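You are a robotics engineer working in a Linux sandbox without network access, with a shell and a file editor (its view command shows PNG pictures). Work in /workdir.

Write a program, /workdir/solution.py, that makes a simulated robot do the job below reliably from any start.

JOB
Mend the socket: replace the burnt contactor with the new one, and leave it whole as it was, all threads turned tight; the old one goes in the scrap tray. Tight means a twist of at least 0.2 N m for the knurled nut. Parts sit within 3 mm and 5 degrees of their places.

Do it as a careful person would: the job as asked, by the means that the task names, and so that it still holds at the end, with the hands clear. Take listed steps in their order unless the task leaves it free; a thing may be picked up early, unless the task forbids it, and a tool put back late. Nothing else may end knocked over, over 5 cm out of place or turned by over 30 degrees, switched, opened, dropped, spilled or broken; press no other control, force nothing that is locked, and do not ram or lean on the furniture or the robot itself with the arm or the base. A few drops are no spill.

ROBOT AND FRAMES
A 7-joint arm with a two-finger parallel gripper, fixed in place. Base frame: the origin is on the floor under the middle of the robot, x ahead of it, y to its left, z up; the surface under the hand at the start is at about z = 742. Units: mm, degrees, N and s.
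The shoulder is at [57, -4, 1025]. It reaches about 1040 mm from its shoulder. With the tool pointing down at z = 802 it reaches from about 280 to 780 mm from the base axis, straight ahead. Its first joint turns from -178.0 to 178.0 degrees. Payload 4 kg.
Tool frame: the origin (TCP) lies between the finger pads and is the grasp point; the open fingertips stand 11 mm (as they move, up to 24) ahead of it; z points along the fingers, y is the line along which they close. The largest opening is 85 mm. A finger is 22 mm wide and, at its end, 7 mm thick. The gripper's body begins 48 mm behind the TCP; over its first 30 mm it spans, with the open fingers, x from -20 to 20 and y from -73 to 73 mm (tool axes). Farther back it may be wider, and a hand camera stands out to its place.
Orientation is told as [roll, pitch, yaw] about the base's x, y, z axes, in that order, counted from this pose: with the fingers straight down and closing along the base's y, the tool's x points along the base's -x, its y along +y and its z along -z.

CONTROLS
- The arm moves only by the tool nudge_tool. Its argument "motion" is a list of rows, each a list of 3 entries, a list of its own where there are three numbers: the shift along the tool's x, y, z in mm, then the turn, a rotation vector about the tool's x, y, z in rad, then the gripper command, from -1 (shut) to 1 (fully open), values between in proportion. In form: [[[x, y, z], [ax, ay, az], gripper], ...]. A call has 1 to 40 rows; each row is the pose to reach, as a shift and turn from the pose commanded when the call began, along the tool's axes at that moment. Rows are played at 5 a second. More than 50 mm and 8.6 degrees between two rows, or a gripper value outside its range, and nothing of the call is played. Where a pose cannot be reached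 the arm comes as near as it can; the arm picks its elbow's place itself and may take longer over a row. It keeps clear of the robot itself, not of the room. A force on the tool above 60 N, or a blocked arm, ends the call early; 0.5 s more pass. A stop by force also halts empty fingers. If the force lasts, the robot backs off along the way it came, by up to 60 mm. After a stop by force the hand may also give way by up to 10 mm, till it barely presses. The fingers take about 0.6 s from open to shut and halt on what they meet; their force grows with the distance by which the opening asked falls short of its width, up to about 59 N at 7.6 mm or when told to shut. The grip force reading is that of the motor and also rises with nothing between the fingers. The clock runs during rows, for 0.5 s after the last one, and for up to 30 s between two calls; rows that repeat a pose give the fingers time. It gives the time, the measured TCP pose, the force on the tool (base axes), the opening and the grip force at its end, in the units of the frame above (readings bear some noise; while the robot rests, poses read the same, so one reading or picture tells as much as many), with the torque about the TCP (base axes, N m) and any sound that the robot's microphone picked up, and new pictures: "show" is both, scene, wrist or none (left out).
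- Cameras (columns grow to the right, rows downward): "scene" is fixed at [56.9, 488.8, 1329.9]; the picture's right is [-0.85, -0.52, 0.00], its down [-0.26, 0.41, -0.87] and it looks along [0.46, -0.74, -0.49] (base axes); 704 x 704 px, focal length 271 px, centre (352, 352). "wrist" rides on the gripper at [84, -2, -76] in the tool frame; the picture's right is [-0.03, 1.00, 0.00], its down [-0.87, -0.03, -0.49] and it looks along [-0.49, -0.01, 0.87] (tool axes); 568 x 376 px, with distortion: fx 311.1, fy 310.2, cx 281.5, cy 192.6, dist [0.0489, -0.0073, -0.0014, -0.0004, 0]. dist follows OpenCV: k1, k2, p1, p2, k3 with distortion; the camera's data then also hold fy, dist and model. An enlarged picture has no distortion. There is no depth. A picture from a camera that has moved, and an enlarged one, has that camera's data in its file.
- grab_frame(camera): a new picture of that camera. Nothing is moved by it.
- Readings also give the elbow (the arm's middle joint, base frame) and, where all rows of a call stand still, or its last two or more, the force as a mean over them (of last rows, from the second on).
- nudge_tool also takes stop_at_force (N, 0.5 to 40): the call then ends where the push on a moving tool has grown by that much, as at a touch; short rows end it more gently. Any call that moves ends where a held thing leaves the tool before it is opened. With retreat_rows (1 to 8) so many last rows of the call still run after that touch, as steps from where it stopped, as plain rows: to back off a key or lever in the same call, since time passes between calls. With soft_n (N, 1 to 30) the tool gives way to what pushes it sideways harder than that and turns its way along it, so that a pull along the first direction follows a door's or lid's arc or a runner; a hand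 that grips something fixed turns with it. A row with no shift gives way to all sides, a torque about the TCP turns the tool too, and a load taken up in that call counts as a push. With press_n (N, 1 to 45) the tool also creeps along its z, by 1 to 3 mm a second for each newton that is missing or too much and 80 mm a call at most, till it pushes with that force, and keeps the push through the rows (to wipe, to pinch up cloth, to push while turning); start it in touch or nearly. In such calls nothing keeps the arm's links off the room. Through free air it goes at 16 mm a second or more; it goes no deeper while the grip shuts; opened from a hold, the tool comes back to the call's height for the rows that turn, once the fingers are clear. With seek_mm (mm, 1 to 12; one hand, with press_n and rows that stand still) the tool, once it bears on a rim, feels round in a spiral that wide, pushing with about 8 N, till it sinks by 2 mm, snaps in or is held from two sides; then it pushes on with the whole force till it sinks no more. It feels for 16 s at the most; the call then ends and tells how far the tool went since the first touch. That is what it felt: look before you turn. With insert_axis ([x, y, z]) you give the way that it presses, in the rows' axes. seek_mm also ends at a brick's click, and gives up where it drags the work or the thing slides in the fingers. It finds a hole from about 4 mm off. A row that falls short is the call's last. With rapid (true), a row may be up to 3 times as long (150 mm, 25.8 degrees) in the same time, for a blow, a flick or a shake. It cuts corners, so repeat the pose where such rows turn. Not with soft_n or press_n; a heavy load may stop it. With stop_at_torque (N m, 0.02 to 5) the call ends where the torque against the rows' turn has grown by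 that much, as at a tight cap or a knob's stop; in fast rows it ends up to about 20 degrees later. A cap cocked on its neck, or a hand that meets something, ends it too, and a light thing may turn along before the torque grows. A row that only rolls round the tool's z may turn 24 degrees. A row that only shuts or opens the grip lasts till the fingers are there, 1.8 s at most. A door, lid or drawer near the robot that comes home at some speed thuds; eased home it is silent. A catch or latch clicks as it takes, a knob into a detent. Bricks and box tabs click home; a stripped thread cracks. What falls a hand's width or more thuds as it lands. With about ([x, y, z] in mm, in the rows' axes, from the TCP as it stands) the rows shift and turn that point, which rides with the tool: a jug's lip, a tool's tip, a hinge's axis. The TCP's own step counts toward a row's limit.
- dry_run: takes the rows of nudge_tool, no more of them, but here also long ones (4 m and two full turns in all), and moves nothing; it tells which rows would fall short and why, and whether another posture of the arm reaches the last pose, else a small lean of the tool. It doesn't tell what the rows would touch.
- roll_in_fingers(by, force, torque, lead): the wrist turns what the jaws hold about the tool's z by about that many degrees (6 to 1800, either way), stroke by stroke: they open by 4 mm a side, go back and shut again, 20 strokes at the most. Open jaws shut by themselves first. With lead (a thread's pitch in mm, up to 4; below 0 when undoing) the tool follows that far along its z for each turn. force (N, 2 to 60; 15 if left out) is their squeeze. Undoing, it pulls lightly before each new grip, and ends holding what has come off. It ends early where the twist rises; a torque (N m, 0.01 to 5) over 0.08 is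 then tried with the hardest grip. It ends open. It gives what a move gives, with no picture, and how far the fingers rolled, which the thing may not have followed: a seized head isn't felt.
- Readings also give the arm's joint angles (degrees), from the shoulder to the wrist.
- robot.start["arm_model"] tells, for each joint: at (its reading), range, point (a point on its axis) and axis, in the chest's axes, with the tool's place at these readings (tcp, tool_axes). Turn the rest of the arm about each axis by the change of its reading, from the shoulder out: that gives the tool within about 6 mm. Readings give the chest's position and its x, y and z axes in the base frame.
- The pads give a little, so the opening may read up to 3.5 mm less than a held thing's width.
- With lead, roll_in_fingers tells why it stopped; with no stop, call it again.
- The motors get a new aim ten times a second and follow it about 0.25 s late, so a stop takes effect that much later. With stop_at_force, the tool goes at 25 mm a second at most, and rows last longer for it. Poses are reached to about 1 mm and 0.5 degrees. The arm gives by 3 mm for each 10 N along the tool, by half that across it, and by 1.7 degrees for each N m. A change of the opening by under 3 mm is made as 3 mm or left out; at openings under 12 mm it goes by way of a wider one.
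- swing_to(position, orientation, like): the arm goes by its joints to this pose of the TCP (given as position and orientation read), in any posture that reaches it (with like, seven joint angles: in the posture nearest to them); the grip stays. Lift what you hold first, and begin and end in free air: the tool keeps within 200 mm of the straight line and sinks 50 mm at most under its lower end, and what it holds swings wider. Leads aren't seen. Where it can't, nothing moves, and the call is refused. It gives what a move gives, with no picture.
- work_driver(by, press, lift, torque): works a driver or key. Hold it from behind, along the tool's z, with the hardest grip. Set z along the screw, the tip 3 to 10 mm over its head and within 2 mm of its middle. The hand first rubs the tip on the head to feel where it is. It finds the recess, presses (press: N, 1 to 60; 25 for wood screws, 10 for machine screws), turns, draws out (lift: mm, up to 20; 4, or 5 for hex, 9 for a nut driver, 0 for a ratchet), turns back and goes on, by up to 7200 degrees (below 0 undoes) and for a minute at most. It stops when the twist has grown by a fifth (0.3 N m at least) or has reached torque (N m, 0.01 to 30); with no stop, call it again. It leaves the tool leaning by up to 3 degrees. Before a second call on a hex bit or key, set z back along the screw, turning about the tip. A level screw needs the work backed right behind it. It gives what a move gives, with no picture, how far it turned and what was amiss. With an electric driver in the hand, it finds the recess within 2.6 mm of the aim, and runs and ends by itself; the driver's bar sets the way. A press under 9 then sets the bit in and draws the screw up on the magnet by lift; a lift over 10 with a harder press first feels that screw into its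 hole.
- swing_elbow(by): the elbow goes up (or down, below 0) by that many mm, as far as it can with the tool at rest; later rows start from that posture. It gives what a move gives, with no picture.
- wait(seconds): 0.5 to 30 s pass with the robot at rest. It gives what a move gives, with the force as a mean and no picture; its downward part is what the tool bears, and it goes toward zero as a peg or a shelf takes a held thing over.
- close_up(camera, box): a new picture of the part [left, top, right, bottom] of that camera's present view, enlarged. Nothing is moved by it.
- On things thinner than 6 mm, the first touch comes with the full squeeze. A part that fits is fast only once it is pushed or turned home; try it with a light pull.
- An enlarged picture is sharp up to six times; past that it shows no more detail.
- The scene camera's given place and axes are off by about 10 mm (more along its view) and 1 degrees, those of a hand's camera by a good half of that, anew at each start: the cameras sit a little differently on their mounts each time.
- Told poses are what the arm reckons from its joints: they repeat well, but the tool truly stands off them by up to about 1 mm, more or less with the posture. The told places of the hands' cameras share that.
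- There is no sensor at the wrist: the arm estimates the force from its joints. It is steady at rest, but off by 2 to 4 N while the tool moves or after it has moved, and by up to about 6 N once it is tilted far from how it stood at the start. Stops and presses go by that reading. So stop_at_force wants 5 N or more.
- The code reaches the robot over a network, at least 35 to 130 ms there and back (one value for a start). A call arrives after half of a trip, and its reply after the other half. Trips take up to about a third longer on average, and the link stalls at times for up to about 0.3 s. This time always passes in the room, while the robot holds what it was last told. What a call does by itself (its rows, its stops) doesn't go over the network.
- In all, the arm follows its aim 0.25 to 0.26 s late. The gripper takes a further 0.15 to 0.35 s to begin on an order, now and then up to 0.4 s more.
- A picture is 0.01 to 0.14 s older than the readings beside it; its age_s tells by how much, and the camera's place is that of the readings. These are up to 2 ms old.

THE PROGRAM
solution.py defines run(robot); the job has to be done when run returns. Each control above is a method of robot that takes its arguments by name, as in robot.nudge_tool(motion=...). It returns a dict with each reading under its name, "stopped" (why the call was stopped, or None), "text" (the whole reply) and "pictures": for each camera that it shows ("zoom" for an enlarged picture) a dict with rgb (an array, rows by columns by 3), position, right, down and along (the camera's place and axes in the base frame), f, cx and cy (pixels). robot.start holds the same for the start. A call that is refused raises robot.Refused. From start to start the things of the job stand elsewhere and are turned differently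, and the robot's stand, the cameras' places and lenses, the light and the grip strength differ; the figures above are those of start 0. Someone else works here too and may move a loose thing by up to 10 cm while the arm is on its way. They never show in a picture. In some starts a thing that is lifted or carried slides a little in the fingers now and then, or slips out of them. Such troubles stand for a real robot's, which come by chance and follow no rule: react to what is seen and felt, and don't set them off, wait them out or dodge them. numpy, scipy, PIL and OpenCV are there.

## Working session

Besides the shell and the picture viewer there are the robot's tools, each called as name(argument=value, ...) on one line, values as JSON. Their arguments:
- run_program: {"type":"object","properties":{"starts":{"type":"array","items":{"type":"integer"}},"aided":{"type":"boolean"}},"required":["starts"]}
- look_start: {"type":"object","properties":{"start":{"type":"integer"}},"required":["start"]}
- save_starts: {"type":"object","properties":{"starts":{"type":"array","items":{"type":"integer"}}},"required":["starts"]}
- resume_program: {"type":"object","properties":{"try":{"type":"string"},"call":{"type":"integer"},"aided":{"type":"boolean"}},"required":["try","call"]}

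Start 0 reads:
clock: 0.0
position: [454.5, 69.5, 1037.3]
orientation: [0.0, 0.0, -0.1]
wrist_force: [-0.1, 0.0, 0.0]
moment: [-0.01, -0.02, 0.0]
opening: 85.3
finger_force: 0.1
joint angles: [-33.7, 25.2, -64.3, 91.1, 23.1, 78.3, 146.8]
elbow: [199.9, -104.1, 1408.1]
chest position: [0.1, -0.0, 1024.8]
chest axes: [[1.0, -0.0005, 0.0], [0.0005, 1.0, 0.0], [0.0, 0.0, 1.0]]
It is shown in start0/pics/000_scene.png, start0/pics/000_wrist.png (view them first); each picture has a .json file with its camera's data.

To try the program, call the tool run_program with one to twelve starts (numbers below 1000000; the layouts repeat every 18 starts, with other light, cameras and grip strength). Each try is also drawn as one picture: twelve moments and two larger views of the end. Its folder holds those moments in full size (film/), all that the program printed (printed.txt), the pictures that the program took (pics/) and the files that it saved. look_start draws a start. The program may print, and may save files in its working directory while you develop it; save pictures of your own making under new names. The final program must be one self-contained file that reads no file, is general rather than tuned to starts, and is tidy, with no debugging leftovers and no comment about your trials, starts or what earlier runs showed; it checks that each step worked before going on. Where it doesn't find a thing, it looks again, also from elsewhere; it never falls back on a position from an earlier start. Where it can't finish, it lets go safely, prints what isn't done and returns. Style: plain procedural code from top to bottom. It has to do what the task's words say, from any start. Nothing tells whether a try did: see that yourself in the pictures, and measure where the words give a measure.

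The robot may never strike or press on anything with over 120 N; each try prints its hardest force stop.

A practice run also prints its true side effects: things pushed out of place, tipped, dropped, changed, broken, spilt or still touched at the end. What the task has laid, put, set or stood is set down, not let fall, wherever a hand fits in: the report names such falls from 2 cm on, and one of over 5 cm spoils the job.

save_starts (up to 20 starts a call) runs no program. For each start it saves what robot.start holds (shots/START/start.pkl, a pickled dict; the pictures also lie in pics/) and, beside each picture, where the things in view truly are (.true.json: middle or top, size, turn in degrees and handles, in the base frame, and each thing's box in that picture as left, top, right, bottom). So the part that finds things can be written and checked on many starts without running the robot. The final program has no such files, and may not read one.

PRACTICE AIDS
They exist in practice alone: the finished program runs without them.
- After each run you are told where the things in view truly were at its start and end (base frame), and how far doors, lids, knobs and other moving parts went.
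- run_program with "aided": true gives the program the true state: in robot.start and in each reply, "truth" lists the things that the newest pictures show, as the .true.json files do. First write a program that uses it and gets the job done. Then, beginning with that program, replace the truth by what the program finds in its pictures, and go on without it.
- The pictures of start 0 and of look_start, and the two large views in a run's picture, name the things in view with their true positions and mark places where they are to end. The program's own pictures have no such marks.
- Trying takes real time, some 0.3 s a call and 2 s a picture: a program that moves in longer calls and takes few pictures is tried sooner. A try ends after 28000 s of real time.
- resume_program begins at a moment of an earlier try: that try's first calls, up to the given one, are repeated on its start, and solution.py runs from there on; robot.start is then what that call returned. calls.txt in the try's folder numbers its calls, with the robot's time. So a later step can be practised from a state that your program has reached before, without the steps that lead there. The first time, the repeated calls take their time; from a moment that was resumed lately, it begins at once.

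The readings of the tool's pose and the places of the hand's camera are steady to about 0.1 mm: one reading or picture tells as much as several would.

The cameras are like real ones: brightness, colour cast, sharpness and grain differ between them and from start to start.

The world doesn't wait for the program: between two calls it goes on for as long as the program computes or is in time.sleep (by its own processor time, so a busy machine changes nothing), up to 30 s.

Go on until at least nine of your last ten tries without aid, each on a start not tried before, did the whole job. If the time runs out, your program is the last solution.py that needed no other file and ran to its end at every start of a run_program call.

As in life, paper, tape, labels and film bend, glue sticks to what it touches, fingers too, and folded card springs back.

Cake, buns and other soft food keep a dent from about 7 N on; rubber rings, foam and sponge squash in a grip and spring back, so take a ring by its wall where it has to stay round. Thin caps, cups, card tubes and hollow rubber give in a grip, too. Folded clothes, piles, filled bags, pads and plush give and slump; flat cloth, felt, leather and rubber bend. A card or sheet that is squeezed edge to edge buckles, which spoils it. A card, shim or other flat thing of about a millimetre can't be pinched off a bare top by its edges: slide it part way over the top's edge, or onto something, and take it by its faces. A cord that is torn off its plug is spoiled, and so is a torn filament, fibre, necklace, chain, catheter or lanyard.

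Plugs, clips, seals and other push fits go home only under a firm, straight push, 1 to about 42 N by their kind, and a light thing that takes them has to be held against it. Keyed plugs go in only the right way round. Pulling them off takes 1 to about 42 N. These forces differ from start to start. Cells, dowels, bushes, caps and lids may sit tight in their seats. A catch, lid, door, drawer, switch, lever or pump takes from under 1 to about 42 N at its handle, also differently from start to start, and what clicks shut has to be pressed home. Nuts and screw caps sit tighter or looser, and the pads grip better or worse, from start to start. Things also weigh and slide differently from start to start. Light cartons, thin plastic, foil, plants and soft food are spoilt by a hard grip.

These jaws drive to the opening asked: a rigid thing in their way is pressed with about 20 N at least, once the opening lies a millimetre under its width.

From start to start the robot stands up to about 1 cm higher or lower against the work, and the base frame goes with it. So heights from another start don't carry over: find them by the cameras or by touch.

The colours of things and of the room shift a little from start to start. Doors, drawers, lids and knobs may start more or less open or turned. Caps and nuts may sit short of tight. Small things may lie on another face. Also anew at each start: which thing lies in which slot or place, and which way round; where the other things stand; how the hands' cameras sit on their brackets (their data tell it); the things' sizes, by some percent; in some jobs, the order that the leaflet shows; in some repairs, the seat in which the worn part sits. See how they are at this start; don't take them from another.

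```bash
cd /workdir && ls -laR . | head -50 && cat start0/pics/*.json; nproc; free -g; python3 -c "import cv2, scipy, numpy; print(cv2.__version__, scipy.__version__, numpy.__version__)"
```

```text
.:
total 16
drwxr-xr-x  4 agent agent 4096 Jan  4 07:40 .
drwxr-xr-x 22 root  root  4096 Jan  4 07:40 ..
drwxr-xr-x  2 agent agent 4096 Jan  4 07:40 pics
drwxr-xr-x  3 agent agent 4096 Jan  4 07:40 start0

./pics:
total 8
drwxr-xr-x 2 agent agent 4096 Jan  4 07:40 .
drwxr-xr-x 4 agent agent 4096 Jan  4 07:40 ..

./start0:
total 12
drwxr-xr-x 3 agent agent 4096 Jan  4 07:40 .
drwxr-xr-x 4 agent agent 4096 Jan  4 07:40 ..
drwxr-xr-x 2 agent agent 4096 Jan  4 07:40 pics

./start0/pics:
total 940
drwxr-xr-x 2 agent agent   4096 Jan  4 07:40 .
drwxr-xr-x 3 agent agent   4096 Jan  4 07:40 ..
-rw-r--r-- 1 agent agent    196 Jan  1  1970 000_scene.json
-rw-r--r-- 1 agent agent 704296 Jan  1  1970 000_scene.png
-rw-r--r-- 1 agent agent    276 Jan  1  1970 000_wrist.json
-rw-r--r-- 1 agent agent 239042 Jan  1  1970 000_wrist.png
{"position": [56.9, 488.8, 1329.9], "right": [-0.8512, -0.5249, 0.0], "down": [-0.2554, 0.4142, -0.8736], "along": [0.4586, -0.7436, -0.4866], "f": 271.3, "cx": 352.0, "cy": 352.0, "age_s": 0.039}{"position": [368.9, 67.0, 1113.1], "right": [0.0343, 0.9994, 0.0008], "down": [0.8726, -0.0304, 0.4874], "along": [0.4871, -0.0161, -0.8732], "f": 311.1, "cx": 281.5, "cy": 192.6, "fy": 310.2, "dist": [0.0489, -0.0073, -0.0014, -0.0004, 0], "model": "radial", "age_s": 0.038}2
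               total        used        free      shared  buff/cache   available
Mem:               3           0           3           0           0           3
Swap:              0           0           0
4.12.0 1.16.1 2.3.5
```

View /workdir/start0/pics/000_scene.png

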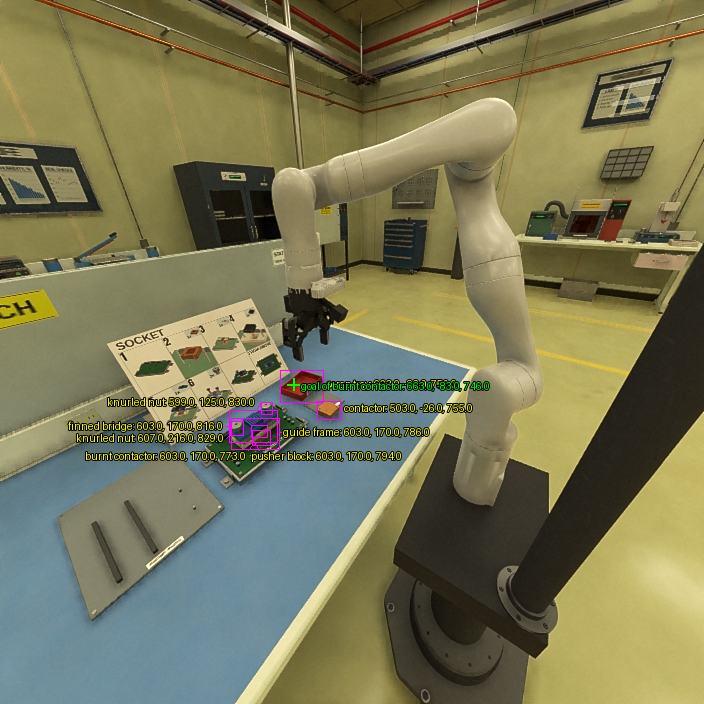

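View /workdir/start0/pics/000_wrist.png

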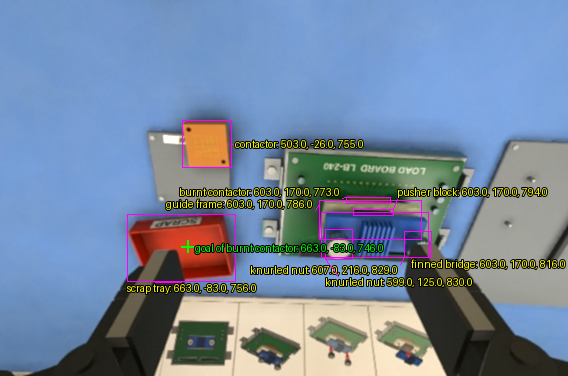

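save_starts(starts=[0,1,2,3,4,5,6,7,8,9,10,11,12,13,14,15,16,17])

```text
shots/0: start.pkl, pics/000_scene.true.json, pics/000_wrist.true.json
shots/1: start.pkl, pics/000_scene.true.json, pics/000_wrist.true.json
shots/2: start.pkl, pics/000_scene.true.json, pics/000_wrist.true.json
shots/3: start.pkl, pics/000_scene.true.json, pics/000_wrist.true.json
shots/4: start.pkl, pics/000_scene.true.json, pics/000_wrist.true.json
shots/5: start.pkl, pics/000_scene.true.json, pics/000_wrist.true.json
shots/6: start.pkl, pics/000_scene.true.json, pics/000_wrist.true.json
shots/7: start.pkl, pics/000_scene.true.json, pics/000_wrist.true.json
shots/8: start.pkl, pics/000_scene.true.json, pics/000_wrist.true.json
shots/9: start.pkl, pics/000_scene.true.json, pics/000_wrist.true.json
shots/10: start.pkl, pics/000_scene.true.json, pics/000_wrist.true.json
shots/11: start.pkl, pics/000_scene.true.json, pics/000_wrist.true.json
shots/12: start.pkl, pics/000_scene.true.json, pics/000_wrist.true.json
shots/13: start.pkl, pics/000_scene.true.json, pics/000_wrist.true.json
shots/14: start.pkl, pics/000_scene.true.json, pics/000_wrist.true.json
shots/15: start.pkl, pics/000_scene.true.json, pics/000_wrist.true.json
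shots/16: start.pkl, pics/000_scene.true.json, pics/000_wrist.true.json
shots/17: start.pkl, pics/000_scene.true.json, pics/000_wrist.true.json
```

```bash
cd /workdir && ls -R shots/0; cat shots/0/pics/000_scene.true.json; echo; cat shots/0/pics/000_wrist.true.json; echo; python3 -c "
import pickle
d=pickle.load(open('shots/0/start.pkl','rb'))
for k,v in d.items():
    if k=='pictures':
        for c,p in v.items(): print(c,{a:(b if a!='rgb' else b.shape) for a,b in p.items()})
    else: print(k,v)
"
```

```text
shots/0:
pics
start.pkl

shots/0/pics:
000_scene.json
000_scene.png
000_scene.true.json
000_wrist.json
000_wrist.png
000_wrist.true.json
{"time_s": 0.0, "things": [{"name": "contactor", "centre": [503.0, -26.0, 755.0], "size": [53.0, 49.0, 15.0], "yaw": 178.0, "tilt": 0, "foot_top_z": [748.0, 763.0], "box": [317, 401, 340, 419]}, {"name": "guide frame", "centre": [603.0, 170.0, 786.0], "size": [117.0, 53.0, 11.0], "yaw": -95.0, "tilt": 0, "foot_top_z": [780.0, 791.0], "box": [231, 418, 279, 449]}, {"name": "pusher block", "centre": [603.0, 170.0, 794.0], "size": [45.0, 45.0, 20.0], "yaw": -95.0, "tilt": 0, "foot_top_z": [784.0, 804.0], "box": [251, 425, 267, 437]}, {"name": "finned bridge", "centre": [603.0, 170.0, 816.0], "size": [117.0, 47.0, 23.0], "yaw": -95.0, "tilt": 0, "foot_top_z": [804.0, 827.0], "box": [229, 410, 277, 442]}, {"name": "knurled nut", "centre": [607.0, 216.0, 829.0], "size": [28.0, 28.0, 29.0], "yaw": -95.0, "tilt": 0, "foot_top_z": [814.0, 843.0], "box": [230, 421, 243, 435]}, {"name": "knurled nut", "centre": [599.0, 125.0, 830.0], "size": [28.0, 28.0, 29.0], "yaw": 46.0, "tilt": 0, "foot_top_z": [816.0, 845.0], "box": [261, 402, 272, 414]}, {"name": "burnt contactor", "centre": [603.0, 170.0, 773.0], "size": [53.0, 49.0, 15.0], "yaw":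 -95.0, "tilt": 0, "foot_top_z": [765.0, 780.0], "box": [252, 430, 270, 445]}, {"name": "scrap", "top": [663.0, -83.0, 746.0], "size": [117.0, 86.0], "yaw": -86.0}, {"name": "scrap tray", "centre": [663.0, -83.0, 756.0], "size": [127.0, 95.0, 29.0], "yaw": -86.0, "tilt": 0, "foot_top_z": [742.0, 771.0], "box": [280, 370, 323, 402]}]}
{"time_s": 0.0, "things": [{"name": "contactor", "centre": [503.0, -26.0, 755.0], "size": [53.0, 49.0, 15.0], "yaw": 178.0, "tilt": 0, "foot_top_z": [748.0, 763.0], "box": [182, 120, 231, 167]}, {"name": "guide frame", "centre": [603.0, 170.0, 786.0], "size": [117.0, 53.0, 11.0], "yaw": -95.0, "tilt": 0, "foot_top_z": [780.0, 791.0], "box": [319, 200, 421, 239]}, {"name": "pusher block", "centre": [603.0, 170.0, 794.0], "size": [45.0, 45.0, 20.0], "yaw": -95.0, "tilt": 0, "foot_top_z": [784.0, 804.0], "box": [353, 209, 393, 215]}, {"name": "finned bridge", "centre": [603.0, 170.0, 816.0], "size": [117.0, 47.0, 23.0], "yaw": -95.0, "tilt": 0, "foot_top_z": [804.0, 827.0], "box": [321, 212, 428, 257]}, {"name": "knurled nut", "centre": [607.0, 216.0, 829.0], "size": [28.0, 28.0, 29.0], "yaw": -95.0, "tilt": 0, "foot_top_z": [814.0, 843.0], "box": [404, 231, 431, 257]}, {"name": "knurled nut", "centre": [599.0, 125.0, 830.0], "size": [28.0, 28.0, 29.0], "yaw": 46.0, "tilt": 0, "foot_top_z": [816.0, 845.0], "box": [325, 229, 352, 259]}, {"name": "burnt contactor", "centre": [603.0, 170.0, 773.0], "size": [53.0, 49.0, 15.0], "yaw": -95.0, "tilt": 0, "foot_top_z": [765.0, 780.0], "box": [346, 197, 390, 203]}, {"name": "scrap", "top": [663.0, -83.0, 746.0], "size": [117.0, 86.0], "yaw": -86.0}, {"name": "scrap tray", "centre": [663.0, -83.0, 756.0], "size": [127.0, 95.0, 29.0], "yaw": -86.0, "tilt": 0, "foot_top_z": [742.0, 771.0], "box": [127, 214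, 235, 281]}]}
stopped None
text clock: 0.0
position: [454.5, 69.5, 1037.3]
orientation: [0.0, 0.0, -0.1]
wrist_force: [-0.1, 0.0, 0.0]
moment: [-0.01, -0.02, 0.0]
opening: 85.3
finger_force: 0.1
joint angles: [-33.7, 25.2, -64.3, 91.1, 23.1, 78.3, 146.8]
elbow: [199.9, -104.1, 1408.1]
chest position: [0.1, -0.0, 1024.8]
chest axes: [[1.0, -0.0005, 0.0], [0.0005, 1.0, 0.0], [0.0, 0.0, 1.0]]
clock 0.0
position [454.5, 69.5, 1037.3]
orientation [0.0, 0.0, -0.1]
wrist_force [-0.1, 0.0, 0.0]
moment [-0.01, -0.02, 0.0]
opening 85.3
finger_force 0.1
joint angles [-33.7, 25.2, -64.3, 91.1, 23.1, 78.3, 146.8]
elbow [199.9, -104.1, 1408.1]
chest position [0.1, -0.0, 1024.8]
chest axes [[1.0, -0.0005, 0.0], [0.0005, 1.0, 0.0], [0.0, 0.0, 1.0]]
scene {'position': array([  56.9,  488.8, 1329.9]), 'right': array([-0.8512, -0.5249,  0.    ]), 'down': array([-0.2554,  0.4142, -0.8736]), 'along': array([ 0.4586, -0.7436, -0.4866]), 'f': 271.3, 'cx': 352.0, 'cy': 352.0, 'age_s': 0.039, 'rgb': (704, 704, 3)}
wrist {'position': array([ 368.9,   67. , 1113.1]), 'right': array([3.430e-02, 9.994e-01, 8.000e-04]), 'down': array([ 0.8726, -0.0304,  0.4874]), 'along': array([ 0.4871, -0.0161, -0.8732]), 'f': 311.1, 'cx': 281.5, 'cy': 192.6, 'fy': 310.2, 'dist': array([ 0.0489, -0.0073, -0.0014, -0.0004,  0.    ]), 'model': 'radial', 'age_s': 0.038, 'rgb': (376, 568, 3)}
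arm_model {'at': [-33.72, 25.22, -64.29, 91.11, 23.07, 78.34, 146.78], 'range': [[-175.0, 175.0], [-126.0, 126.0], [-175.0, 175.0], [2.0, 145.0], [-175.0, 175.0], [-117.0, 117.0], [-175.0, 175.0]], 'point': [[60.0, 0.0, -128.4], [57.0, -4.5, 0.0], [128.0, -59.5, 190.3], [199.8, -104.1, 383.1], [367.9, 12.8, 343.4], [454.6, 69.7, 321.9], [454.4, 69.9, 154.5]], 'axis': [[0.0, 0.0, 1.0], [0.5551, 0.8318, 0.0], [-0.3544, 0.2366, -0.9047], [-0.4371, 0.8134, 0.3839], [-0.8196, -0.536, 0.2023], [-0.5473, 0.837, 0.0002], [0.0003, 0.0, 1.0]], 'slides': [False, False, False, False, False, False, False], 'tcp': [454.4, 69.9, 12.4], 'tool_axes': [[-1.0, 0.0008, 0.0003], [0.0008, 1.0, 0.0], [-0.0003, 0.0, -1.0]]}
```

```bash
cd /workdir && python3 -c "
import pickle,json,numpy as np
from PIL import Image
ims=[]
for s in range(18):
    d=pickle.load(open(f'shots/{s}/start.pkl','rb'))
    print(s,d['position'],d['orientation'],d['pictures']['scene']['position'])
    t=json.load(open(f'shots/{s}/pics/000_scene.true.json'))
    for x in (t if isinstance(t,list) else t['things']):
        print('   ',{k:v for k,v in x.items() if k!='box'})
    ims.append(d['pictures']['wrist']['rgb'])
for j in range(2):
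    a=np.vstack([np.hstack(ims[j*9+i*3:j*9+i*3+3]) for i in range(3)])
    Image.fromarray(a).save(f'pics/w{j}.png')
" | cut -c1-260 | head -90
```

```text
0 [454.5, 69.5, 1037.3] [0.0, 0.0, -0.1] [  56.9  488.8 1329.9]
    {'name': 'contactor', 'centre': [503.0, -26.0, 755.0], 'size': [53.0, 49.0, 15.0], 'yaw': 178.0, 'tilt': 0, 'foot_top_z': [748.0, 763.0]}
    {'name': 'guide frame', 'centre': [603.0, 170.0, 786.0], 'size': [117.0, 53.0, 11.0], 'yaw': -95.0, 'tilt': 0, 'foot_top_z': [780.0, 791.0]}
    {'name': 'pusher block', 'centre': [603.0, 170.0, 794.0], 'size': [45.0, 45.0, 20.0], 'yaw': -95.0, 'tilt': 0, 'foot_top_z': [784.0, 804.0]}
    {'name': 'finned bridge', 'centre': [603.0, 170.0, 816.0], 'size': [117.0, 47.0, 23.0], 'yaw': -95.0, 'tilt': 0, 'foot_top_z': [804.0, 827.0]}
    {'name': 'knurled nut', 'centre': [607.0, 216.0, 829.0], 'size': [28.0, 28.0, 29.0], 'yaw': -95.0, 'tilt': 0, 'foot_top_z': [814.0, 843.0]}
    {'name': 'knurled nut', 'centre': [599.0, 125.0, 830.0], 'size': [28.0, 28.0, 29.0], 'yaw': 46.0, 'tilt': 0, 'foot_top_z': [816.0, 845.0]}
    {'name': 'burnt contactor', 'centre': [603.0, 170.0, 773.0], 'size': [53.0, 49.0, 15.0], 'yaw': -95.0, 'tilt': 0, 'foot_top_z': [765.0, 780.0]}
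    {'name': 'scrap', 'top': [663.0, -83.0, 746.0], 'size': [117.0, 86.0], 'yaw': -86.0}
    {'name': 'scrap tray', 'centre': [663.0, -83.0, 756.0], 'size': [127.0, 95.0, 29.0], 'yaw': -86.0, 'tilt': 0, 'foot_top_z': [742.0, 771.0]}
1 [172.2, 334.7, 1110.3] [0.0, 0.0, 0.0] [  54.7  645.6 1485.1]
    {'name': 'contactor', 'centre': [598.0, 74.0, 761.0], 'size': [50.0, 46.0, 14.0], 'yaw': 31.0, 'tilt': 0, 'foot_top_z': [754.0, 767.0]}
    {'name': 'guide frame', 'centre': [685.0, 294.0, 788.0], 'size': [109.0, 50.0, 10.0], 'yaw': -95.0, 'tilt': 0, 'foot_top_z': [783.0, 793.0]}
    {'name': 'pusher block', 'centre': [685.0, 294.0, 796.0], 'size': [42.0, 42.0, 19.0], 'yaw': -95.0, 'tilt': 0, 'foot_top_z': [786.0, 805.0]}
    {'name': 'finned bridge', 'centre': [685.0, 294.0, 816.0], 'size': [109.0, 44.0, 22.0], 'yaw': -95.0, 'tilt': 0, 'foot_top_z': [805.0, 827.0]}
    {'name': 'knurled nut', 'centre': [689.0, 336.0, 828.0], 'size': [26.0, 26.0, 27.0], 'yaw': -95.0, 'tilt': 0, 'foot_top_z': [815.0, 842.0]}
    {'name': 'knurled nut', 'centre': [681.0, 251.0, 830.0], 'size': [26.0, 26.0, 27.0], 'yaw': 67.0, 'tilt': 0, 'foot_top_z': [816.0, 843.0]}
    {'name': 'burnt contactor', 'centre': [685.0, 294.0, 776.0], 'size': [50.0, 46.0, 14.0], 'yaw': -95.0, 'tilt': 0, 'foot_top_z': [769.0, 783.0]}
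    {'name': 'scrap', 'top': [768.0, 46.0, 751.0], 'size': [117.0, 90.0], 'yaw': -100.0}
2 [334.8, 315.5, 1025.1] [0.0, 0.0, -0.1] [  59.8 -640.2 1487.7]
    {'name': 'contactor', 'centre': [546.0, 34.0, 754.0], 'size': [52.0, 48.0, 15.0], 'yaw': -38.0, 'tilt': 0, 'foot_top_z': [746.0, 761.0]}
    {'name': 'guide frame', 'centre': [572.0, 313.0, 783.0], 'size': [114.0, 52.0, 10.0], 'yaw': -83.0, 'tilt': 0, 'foot_top_z': [778.0, 788.0]}
    {'name': 'pusher block', 'centre': [572.0, 313.0, 791.0], 'size': [44.0, 44.0, 20.0], 'yaw': -83.0, 'tilt': 0, 'foot_top_z': [781.0, 801.0]}
    {'name': 'finned bridge', 'centre': [572.0, 313.0, 812.0], 'size': [114.0, 46.0, 23.0], 'yaw': -83.0, 'tilt': 0, 'foot_top_z': [800.0, 824.0]}
    {'name': 'knurled nut', 'centre': [567.0, 357.0, 825.0], 'size': [28.0, 28.0, 28.0], 'yaw': -83.0, 'tilt': 0, 'foot_top_z': [811.0, 839.0]}
    {'name': 'knurled nut', 'centre': [577.0, 268.0, 826.0], 'size': [28.0, 28.0, 28.0], 'yaw': 81.0, 'tilt': 0, 'foot_top_z': [812.0, 840.0]}
    {'name': 'burnt contactor', 'centre': [572.0, 313.0, 771.0], 'size': [52.0, 48.0, 15.0], 'yaw': -83.0, 'tilt': 0, 'foot_top_z': [763.0, 778.0]}
    {'name': 'scrap', 'top': [688.0, 89.0, 744.0], 'size': [111.0, 83.0], 'yaw': -75.0}
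3 [427.9, -177.4, 1118.7] [0.0, -0.1, 0.0] [  59.9  490.6 1325.4]
    {'name': 'contactor', 'centre': [511.0, 208.0, 749.0], 'size': [48.0, 44.0, 13.0], 'yaw': -80.0, 'tilt': 0, 'foot_top_z': [742.0, 756.0]}
    {'name': 'guide frame', 'centre': [671.0, 256.0, 782.0], 'size': [106.0, 48.0, 10.0], 'yaw': -95.0, 'tilt': 0, 'foot_top_z': [777.0, 786.0]}
    {'name': 'pusher block', 'centre': [671.0, 256.0, 789.0], 'size': [40.0, 40.0, 18.0], 'yaw': -95.0, 'tilt': 0, 'foot_top_z': [780.0, 798.0]}
    {'name': 'finned bridge', 'centre': [671.0, 256.0, 808.0], 'size': [106.0, 42.0, 21.0], 'yaw': -95.0, 'tilt': 0, 'foot_top_z': [798.0, 819.0]}
    {'name': 'knurled nut', 'centre': [674.0, 297.0, 822.0], 'size': [26.0, 26.0, 26.0], 'yaw': 7.0, 'tilt': 0, 'foot_top_z': [809.0, 835.0]}
    {'name': 'knurled nut', 'centre': [667.0, 214.0, 820.0], 'size': [26.0, 26.0, 26.0], 'yaw': -95.0, 'tilt': 0, 'foot_top_z': [807.0, 833.0]}
    {'name': 'burnt contactor', 'centre': [671.0, 256.0, 770.0], 'size': [48.0, 44.0, 13.0], 'yaw': -95.0, 'tilt': 0, 'foot_top_z': [763.0, 777.0]}
    {'name': 'scrap', 'top': [732.0, 18.0, 746.0], 'size': [113.0, 88.0], 'yaw': -104.0}
4 [310.9, -306.4, 1023.5] [0.0, -0.1, 0.1] [ 400.4  634.9 1333.8]
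    {'name': 'contactor', 'centre': [83.0, -430.0, 755.0], 'size': [48.0, 45.0, 14.0], 'yaw': -90.0, 'tilt': 8, 'foot_top_z': [744.0, 765.0]}
    {'name': 'guide frame', 'centre': [275.0, -546.0, 784.0], 'size': [107.0, 48.0, 10.0], 'yaw': 178.0, 'tilt': 0, 'foot_top_z': [779.0, 789.0]}
    {'name': 'pusher block', 'centre': [275.0, -546.0, 791.0], 'size': [41.0, 41.0, 18.0], 'yaw': 178.0, 'tilt': 0, 'foot_top_z': [782.0, 801.0]}
    {'name': 'finned bridge', 'centre': [275.0, -546.0, 811.0], 'size': [107.0, 43.0, 21.0], 'yaw': 178.0, 'tilt': 0, 'foot_top_z': [801.0, 822.0]}
    {'name': 'knurled nut', 'centre': [317.0, -547.0, 824.0], 'size': [26.0, 26.0, 26.0], 'yaw': -124.0, 'tilt': 0, 'foot_top_z': [811.0, 838.0]}
    {'name': 'knurled nut', 'centre': [234.0, -544.0, 825.0], 'size': [26.0, 26.0, 26.0], 'yaw': 165.0, 'tilt': 0, 'foot_top_z': [812.0, 838.0]}
    {'name': 'burnt contactor', 'centre': [275.0, -546.0, 773.0], 'size': [48.0, 45.0, 14.0], 'yaw': 178.0, 'tilt': 0, 'foot_top_z': [766.0, 779.0]}
    {'name': 'scrap', 'top': [7.0, -655.0, 748.0], 'size': [115.0, 88.0], 'yaw': 180.0}
5 [495.5, -223.1, 1057.6] [-0.1, 0.0, 0.0] [  54.8  490.1 1480.9]
    {'name': 'contactor', 'centre': [584.0, -58.0, 755.0], 'size': [47.0, 44.0, 13.0], 'yaw': 139.0, 'tilt': 0, 'foot_top_z': [749.0, 762.0]}
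    {'name': 'guide frame', 'centre': [600.0, 205.0, 781.0], 'size': [104.0, 47.0, 9.0], 'yaw': -95.0, 'tilt': 0, 'foot_top_z': [777.0, 786.0]}
    {'name': 'finned bridge', 'centre': [600.0, 205.0, 808.0], 'size': [104.0, 42.0, 21.0], 'yaw': -95.0, 'tilt': 0, 'foot_top_z': [797.0, 818.0]}
    {'name': 'knurled nut', 'centre': [604.0, 245.0, 821.0], 'size': [25.0, 25.0, 26.0], 'yaw': -35.0, 'tilt': 0, 'foot_top_z': [808.0, 833.0]}
    {'name': 'knurled nut', 'centre': [596.0, 164.0, 820.0], 'size': [25.0, 25.0, 26.0], 'yaw': -95.0, 'tilt': 0, 'foot_top_z': [807.0, 832.0]}
    {'name': 'burnt contactor', 'centre': [600.0, 205.0, 770.0], 'size': [47.0, 44.0, 13.0], 'yaw': -95.0, 'tilt': 0, 'foot_top_z': [763.0, 777.0]}
    {'name': 'scrap', 'top': [696.0, -46.0, 747.0], 'size': [119.0, 88.0], 'yaw': -96.0}
    {'name': 'scrap tray', 'centre': [696.0, -46.0, 757.0], 'size': [129.0, 98.0, 30.0], 'yaw': -96.0, 'tilt': 0, 'foot_top_z': [743.0, 772.0]}
6 [441.9, -128.3, 1115.4] [-0.1, 0.0, 0.0] [  52.6 -490.1 1486.4]
    {'name': 'contactor', 'centre': [523.0, 94.0, 761.0], 'size': [48.0, 44.0, 13.0], 'yaw': 9.0, 'tilt': 0, 'foot_top_z': [754.0, 768.0]}
    {'name': 'guide frame', 'centre': [550.0, 339.0, 787.0], 'size': [105.0, 48.0, 10.0], 'yaw': -84.0, 'tilt': 0, 'foot_top_z': [782.0, 792.0]}
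    {'name': 'finned bridge', 'centre': [550.0, 339.0, 814.0], 'size': [105.0, 42.0, 21.0], 'yaw': -84.0, 'tilt': 0, 'foot_top_z': [803.0, 824.0]}
    {'name': 'knurled nut', 'centre': [546.0, 380.0, 826.0], 'size': [25.0, 25.0, 26.0], 'yaw': -84.0, 'tilt': 0, 'foot_top_z': [813.0, 839.0]}
    {'name': 'knurled nut', 'centre': [555.0, 298.0, 826.0], 'size': [25.0, 25.0, 26.0], 'yaw': 108.0, 'tilt': 0, 'foot_top_z': [814.0, 839.0]}
    {'name': 'scrap', 'top': [666.0, 124.0, 752.0], 'size': [115.0, 88.0], 'yaw': -100.0}
7 [222.6, 370.0, 1029.3] [0.0, 0.0, -0.1] [ 399.1  640.5 1475.3]
    {'name': 'contactor', 'centre': [470.0, 194.0, 740.0], 'size': [53.0, 49.0, 15.0], 'yaw': 125.0, 'tilt': 0, 'foot_top_z': [732.0, 747.0]}
    {'name': 'guide frame', 'centre': [580.0, 334.0, 776.0], 'size': [116.0, 53.0, 11.0], 'yaw': -92.0, 'tilt': 0, 'foot_top_z': [770.0, 781.0]}
    {'name': 'pusher block', 'centre': [580.0, 334.0, 784.0], 'size': [44.0, 44.0, 20.0], 'yaw': -92.0, 'tilt': 0, 'foot_top_z': [774.0, 794.0]}
    {'name': 'finned bridge', 'centre': [580.0, 334.0, 805.0], 'size': [116.0, 46.0, 23.0], 'yaw': -92.0, 'tilt': 0, 'foot_top_z': [793.0, 817.0]}
    {'name': 'knurled nut', 'centre': [582.0, 379.0, 819.0], 'size': [28.0, 28.0, 29.0], 'yaw': -80.0, 'tilt': 0, 'foot_top_z': [805.0, 834.0]}
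    {'name': 'knurled nut', 'centre': [579.0, 288.0, 818.0], 'size': [28.0, 28.0, 29.0], 'yaw': -92.0, 'tilt': 0, 'foot_top_z': [804.0, 833.0]}
    {'name': 'burnt contactor', 'centre': [580.0, 334.0, 763.0], 'size': [53.0, 49.0, 15.0], 'yaw': -92.0, 'tilt': 0, 'foot_top_z': [756.0, 770.0]}
    {'name': 'scrap', 'top': [667.0, 80.0, 736.0], 'size': [114.0, 88.0], 'yaw': -108.0}
8 [214.9, 389.1, 1027.4] [0.0, 0.0, 0.0] [ 402.5 -636.1 1483.9]
    {'name': 'contactor', 'centre': [392.0, 336.0, 748.0], 'size': [47.0, 43.0, 13.0], 'yaw': -139.0, 'tilt': 0, 'foot_top_z': [741.0, 754.0]}
    {'name': 'guide frame', 'centre': [599.0, 316.0, 779.0], 'size': [103.0, 47.0, 9.0], 'yaw': -87.0, 'tilt': 0, 'foot_top_z': [774.0, 784.0]}
    {'name': 'finned bridge', 'centre': [599.0, 316.0, 805.0], 'size': [103.0, 41.0, 21.0], 'yaw': -87.0, 'tilt': 0, 'foot_top_z': [795.0, 815.0]}
    {'name': 'knurled nut', 'centre': [597.0, 356.0, 817.0], 'size': [25.0, 25.0, 25.0], 'yaw': -87.0, 'tilt': 0, 'foot_top_z': [804.0, 829.0]}
    {'name': 'knurled nut', 'centre': [601.0, 276.0, 817.0], 'size': [25.0, 25.0, 25.0], 'yaw': -87.0, 'tilt': 0, 'foot_top_z': [804.0, 829.0]}
    {'name': 'burnt contactor', 'centre': [599.0, 316.0, 768.0], 'size': [47.0, 43.0, 13.0], 'yaw': -87.0, 'tilt': 0, 'foot_top_z': [762.0, 775.0]}
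    {'name': 'scrap', 'top': [724.0, 90.0, 745.0], 'size': [111.0, 84.0], 'yaw': -102.0}
9 [267.0, 335.8, 1041.8] [-0.1, 0.1, 0.0] [ 225.2  496.4 1481. ]
    {'name': 'contactor', 'centre': [672.0, -65.0, 756.0], 'size': [50.0, 46.0, 14.0], 'yaw': -146.0, 'tilt': 0, 'foot_top_z': [749.0, 763.0]}
    {'name': 'guide frame', 'centre': [670.0, 176.0, 784.0], 'size': [110.0, 50.0, 10.0], 'yaw': -88.0, 'tilt': 0, 'foot_top_z': [779.0, 789.0]}
    {'name': 'pusher block', 'centre': [670.0, 176.0, 792.0], 'size': [42.0, 42.0, 19.0], 'yaw': -88.0, 'tilt': 0, 'foot_top_z': [782.0, 801.0]}
    {'name': 'finned bridge', 'centre': [670.0, 176.0, 812.0], 'size': [110.0, 44.0, 22.0], 'yaw': -88.0, 'tilt': 0, 'foot_top_z': [801.0, 823.0]}
    {'name': 'knurled nut', 'centre': [668.0, 219.0, 826.0], 'size': [27.0, 27.0, 27.0], 'yaw': 41.0, 'tilt': 0, 'foot_top_z': [812.0, 839.0]}
    {'name': 'knurled nut', 'centre': [671.0, 133.0, 826.0], 'size': [27.0, 27.0, 27.0], 'yaw': -124.0, 'tilt': 0, 'foot_top_z': [813.0, 840.0]}
    {'name': 'burnt contactor', 'centre': [670.0, 176.0, 772.0], 'size': [50.0, 46.0, 14.0], 'yaw': -88.0, 'tilt': 0, 'foot_top_z': [765.0, 779.0]}
    {'name': 'scrap', 'top': [768.0, -65.0, 747.0], 'size': [113.0, 84.0], 'yaw': -95.0}
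10 [298.8, 330.1, 1071.6] [0.1, -0.1, 0.1] [ 399.   638.1 1333.2]
    {'name': 'contactor', 'centre': [465.0, 184.0, 757.0], 'size': [51.0, 47.0, 14.0], 'yaw': -90.0, 'tilt': 0, 'foot_top_z': [750.0, 764.0]}
```

View /workdir/pics/w0.png

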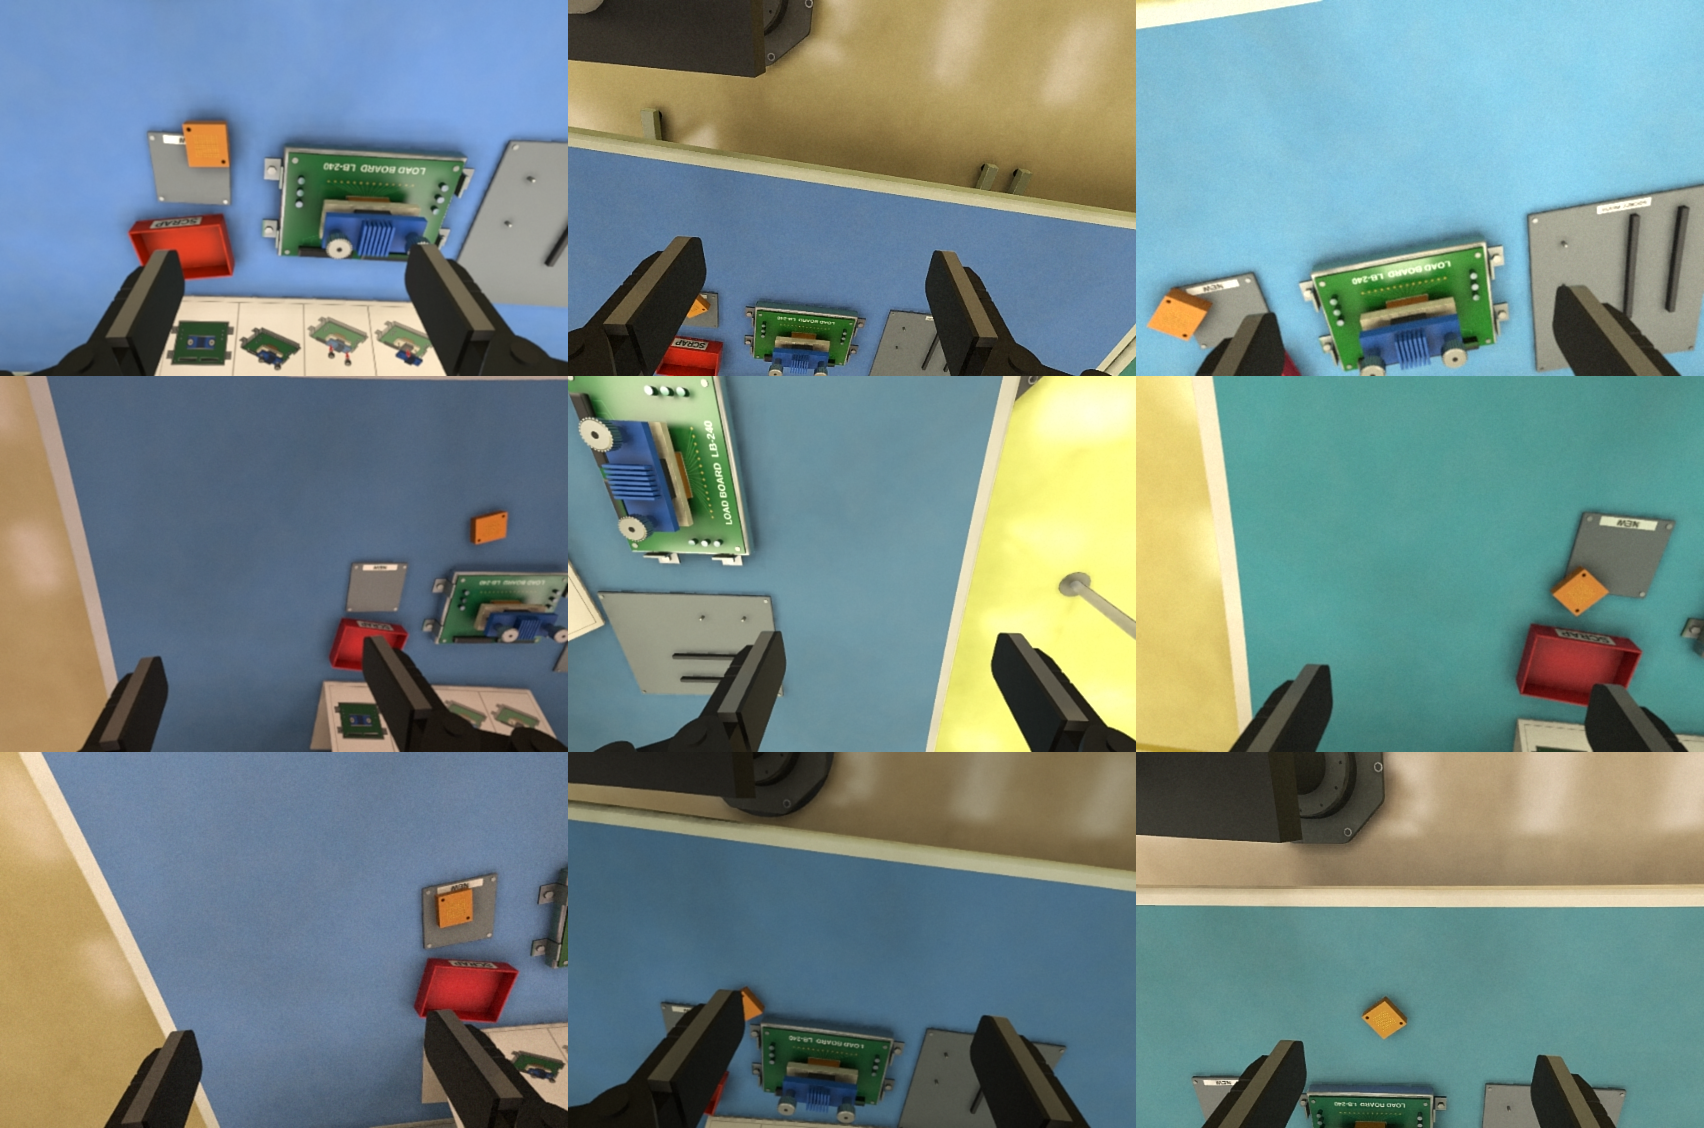

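View /workdir/pics/w1.png

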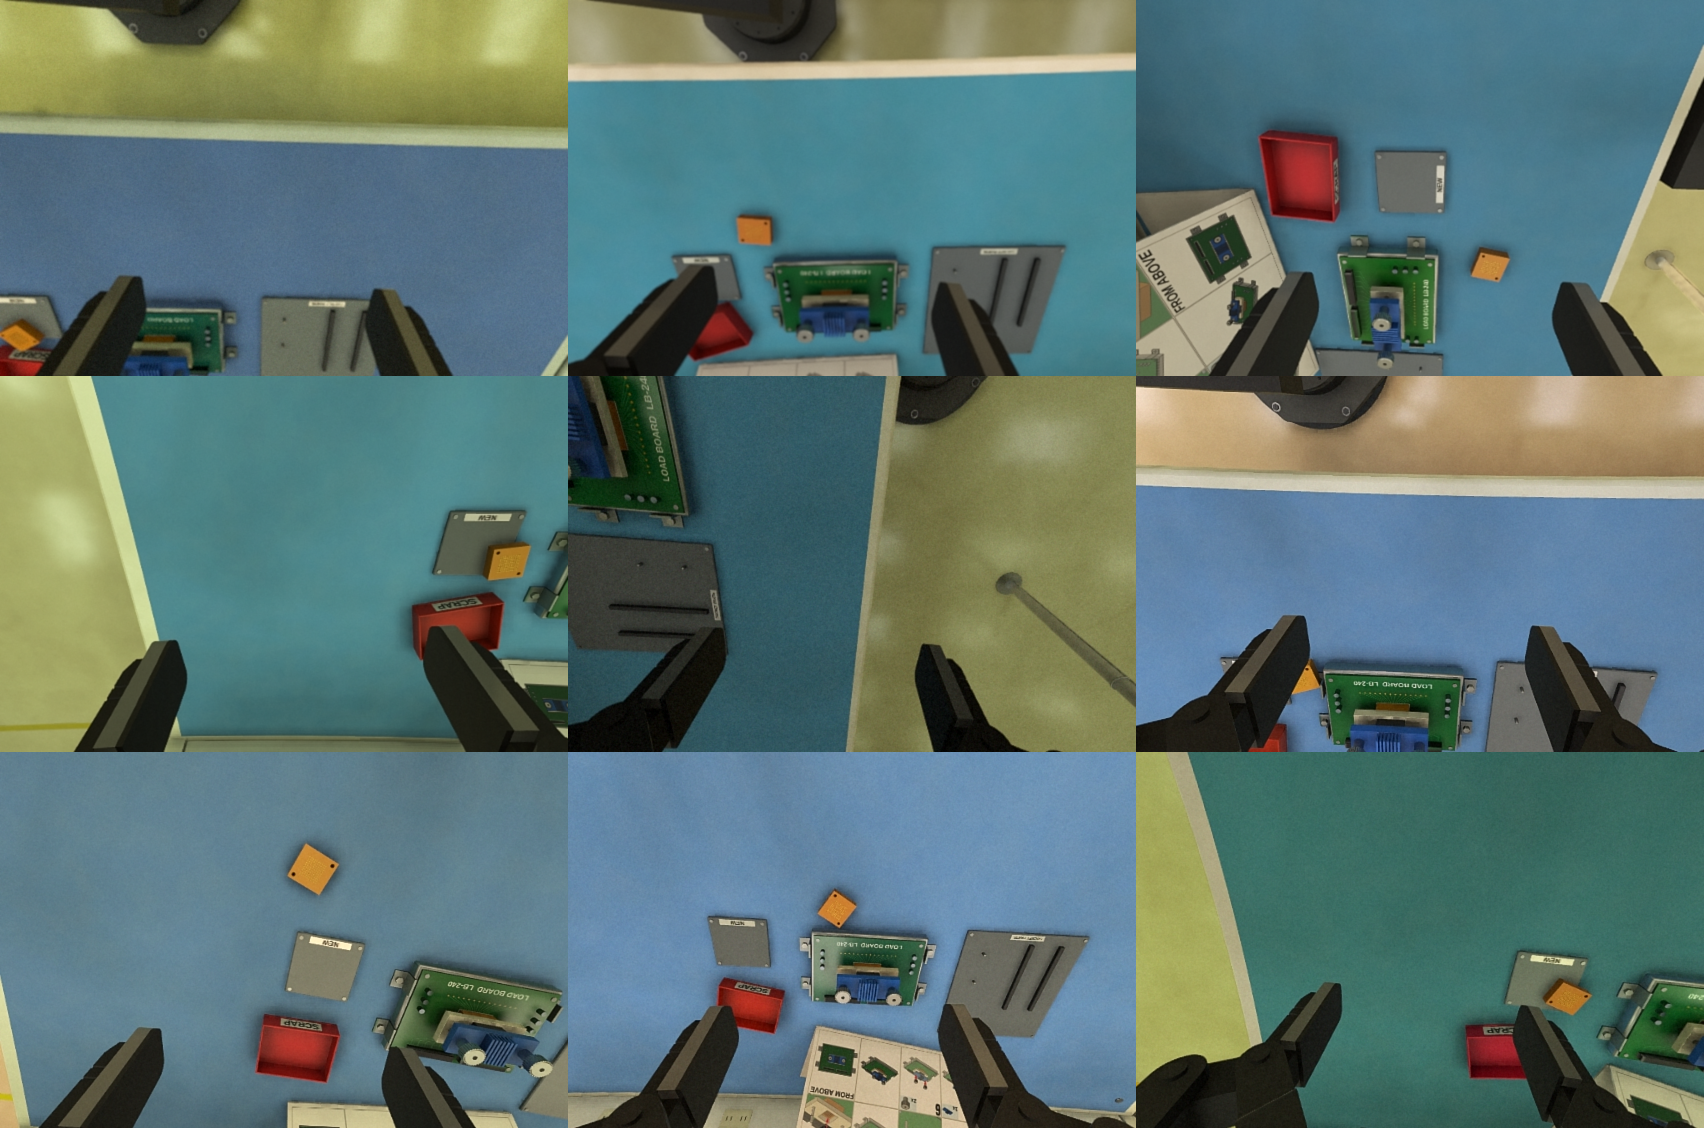

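```bash
cd /workdir && python3 -c "
import pickle,json,numpy as np
from PIL import Image
ims=[]
for s in range(18):
    d=pickle.load(open(f'shots/{s}/start.pkl','rb'))
    t=json.load(open(f'shots/{s}/pics/000_scene.true.json'))['things']+json.load(open(f'shots/{s}/pics/000_wrist.true.json'))['things']
    g=lambda n:[x for x in t if x['name']==n][0]
    def f(n):
        try:
            x=g(n); return '%s %d t%d %s'%([int(v) for v in x['centre']],x['yaw'],x['tilt'],int(x['size'][0]))
        except: return None
    print(s,[int(v) for v in d['position']],'C',f('contactor'),'B',f('finned bridge'),'T',f('scrap tray'), set(x['name'] for x in t)-{'contactor','guide frame','pusher block','finned bridge','knurled nut','burnt contactor','scrap','scrap tray'})
    ims.append(np.array(Image.fromarray(d['pictures']['scene']['rgb']).resize((470,470))))
for j in range(2):
    a=np.vstack([np.hstack(ims[j*9+i*3:j*9+i*3+3]) for i in range(3)])
    Image.fromarray(a).save(f'pics/s{j}.png')
"
```

```text
0 [454, 69, 1037] C [503, -26, 755] 178 t0 53 B [603, 170, 816] -95 t0 117 T [663, -83, 756] -86 t0 127 set()
1 [172, 334, 1110] C [598, 74, 761] 31 t0 50 B [685, 294, 816] -95 t0 109 T None set()
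2 [334, 315, 1025] C [546, 34, 754] -38 t0 52 B [572, 313, 812] -83 t0 114 T None set()
3 [427, -177, 1118] C [511, 208, 749] -80 t0 48 B [671, 256, 808] -95 t0 106 T None set()
4 [310, -306, 1023] C [83, -430, 755] -90 t8 48 B [275, -546, 811] 178 t0 107 T None set()
5 [495, -223, 1057] C [584, -58, 755] 139 t0 47 B [600, 205, 808] -95 t0 104 T [696, -46, 757] -96 t0 129 set()
6 [441, -128, 1115] C [523, 94, 761] 9 t0 48 B [550, 339, 814] -84 t0 105 T None set()
7 [222, 370, 1029] C [470, 194, 740] 125 t0 53 B [580, 334, 805] -92 t0 116 T None set()
8 [214, 389, 1027] C [392, 336, 748] -139 t0 47 B [599, 316, 805] -87 t0 103 T None set()
9 [267, 335, 1041] C [672, -65, 756] -146 t0 50 B [670, 176, 812] -88 t0 110 T None set()
10 [298, 330, 1071] C [465, 184, 757] -90 t0 51 B [590, 325, 820] -84 t0 112 T None set()
11 [48, -457, 1054] C [308, -361, 746] 167 t0 52 B [393, -527, 810] -180 t0 114 T [152, -642, 753] 174 t0 124 set()
12 [436, -145, 1072] C [586, 155, 751] 4 t0 50 B [619, 341, 806] -94 t0 110 T None set()
13 [417, -215, 1095] C [96, -425, 749] 132 t5 54 B [348, -537, 813] -179 t0 119 T None set()
14 [253, 377, 1036] C [575, 176, 742] 104 t6 53 B [636, 329, 804] -90 t0 117 T None set()
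15 [469, -153, 1028] C [426, -119, 743] 64 t0 49 B [633, 138, 804] -96 t0 108 T [714, -114, 750] -94 t0 121 set()
16 [394, 235, 1115] C [493, 220, 745] -37 t0 49 B [617, 271, 806] -94 t0 107 T None set()
17 [490, -106, 1017] C [637, 115, 760] -109 t0 47 B [661, 310, 813] -90 t0 104 T [765, 48, 763] -78 t0 129 set()
```

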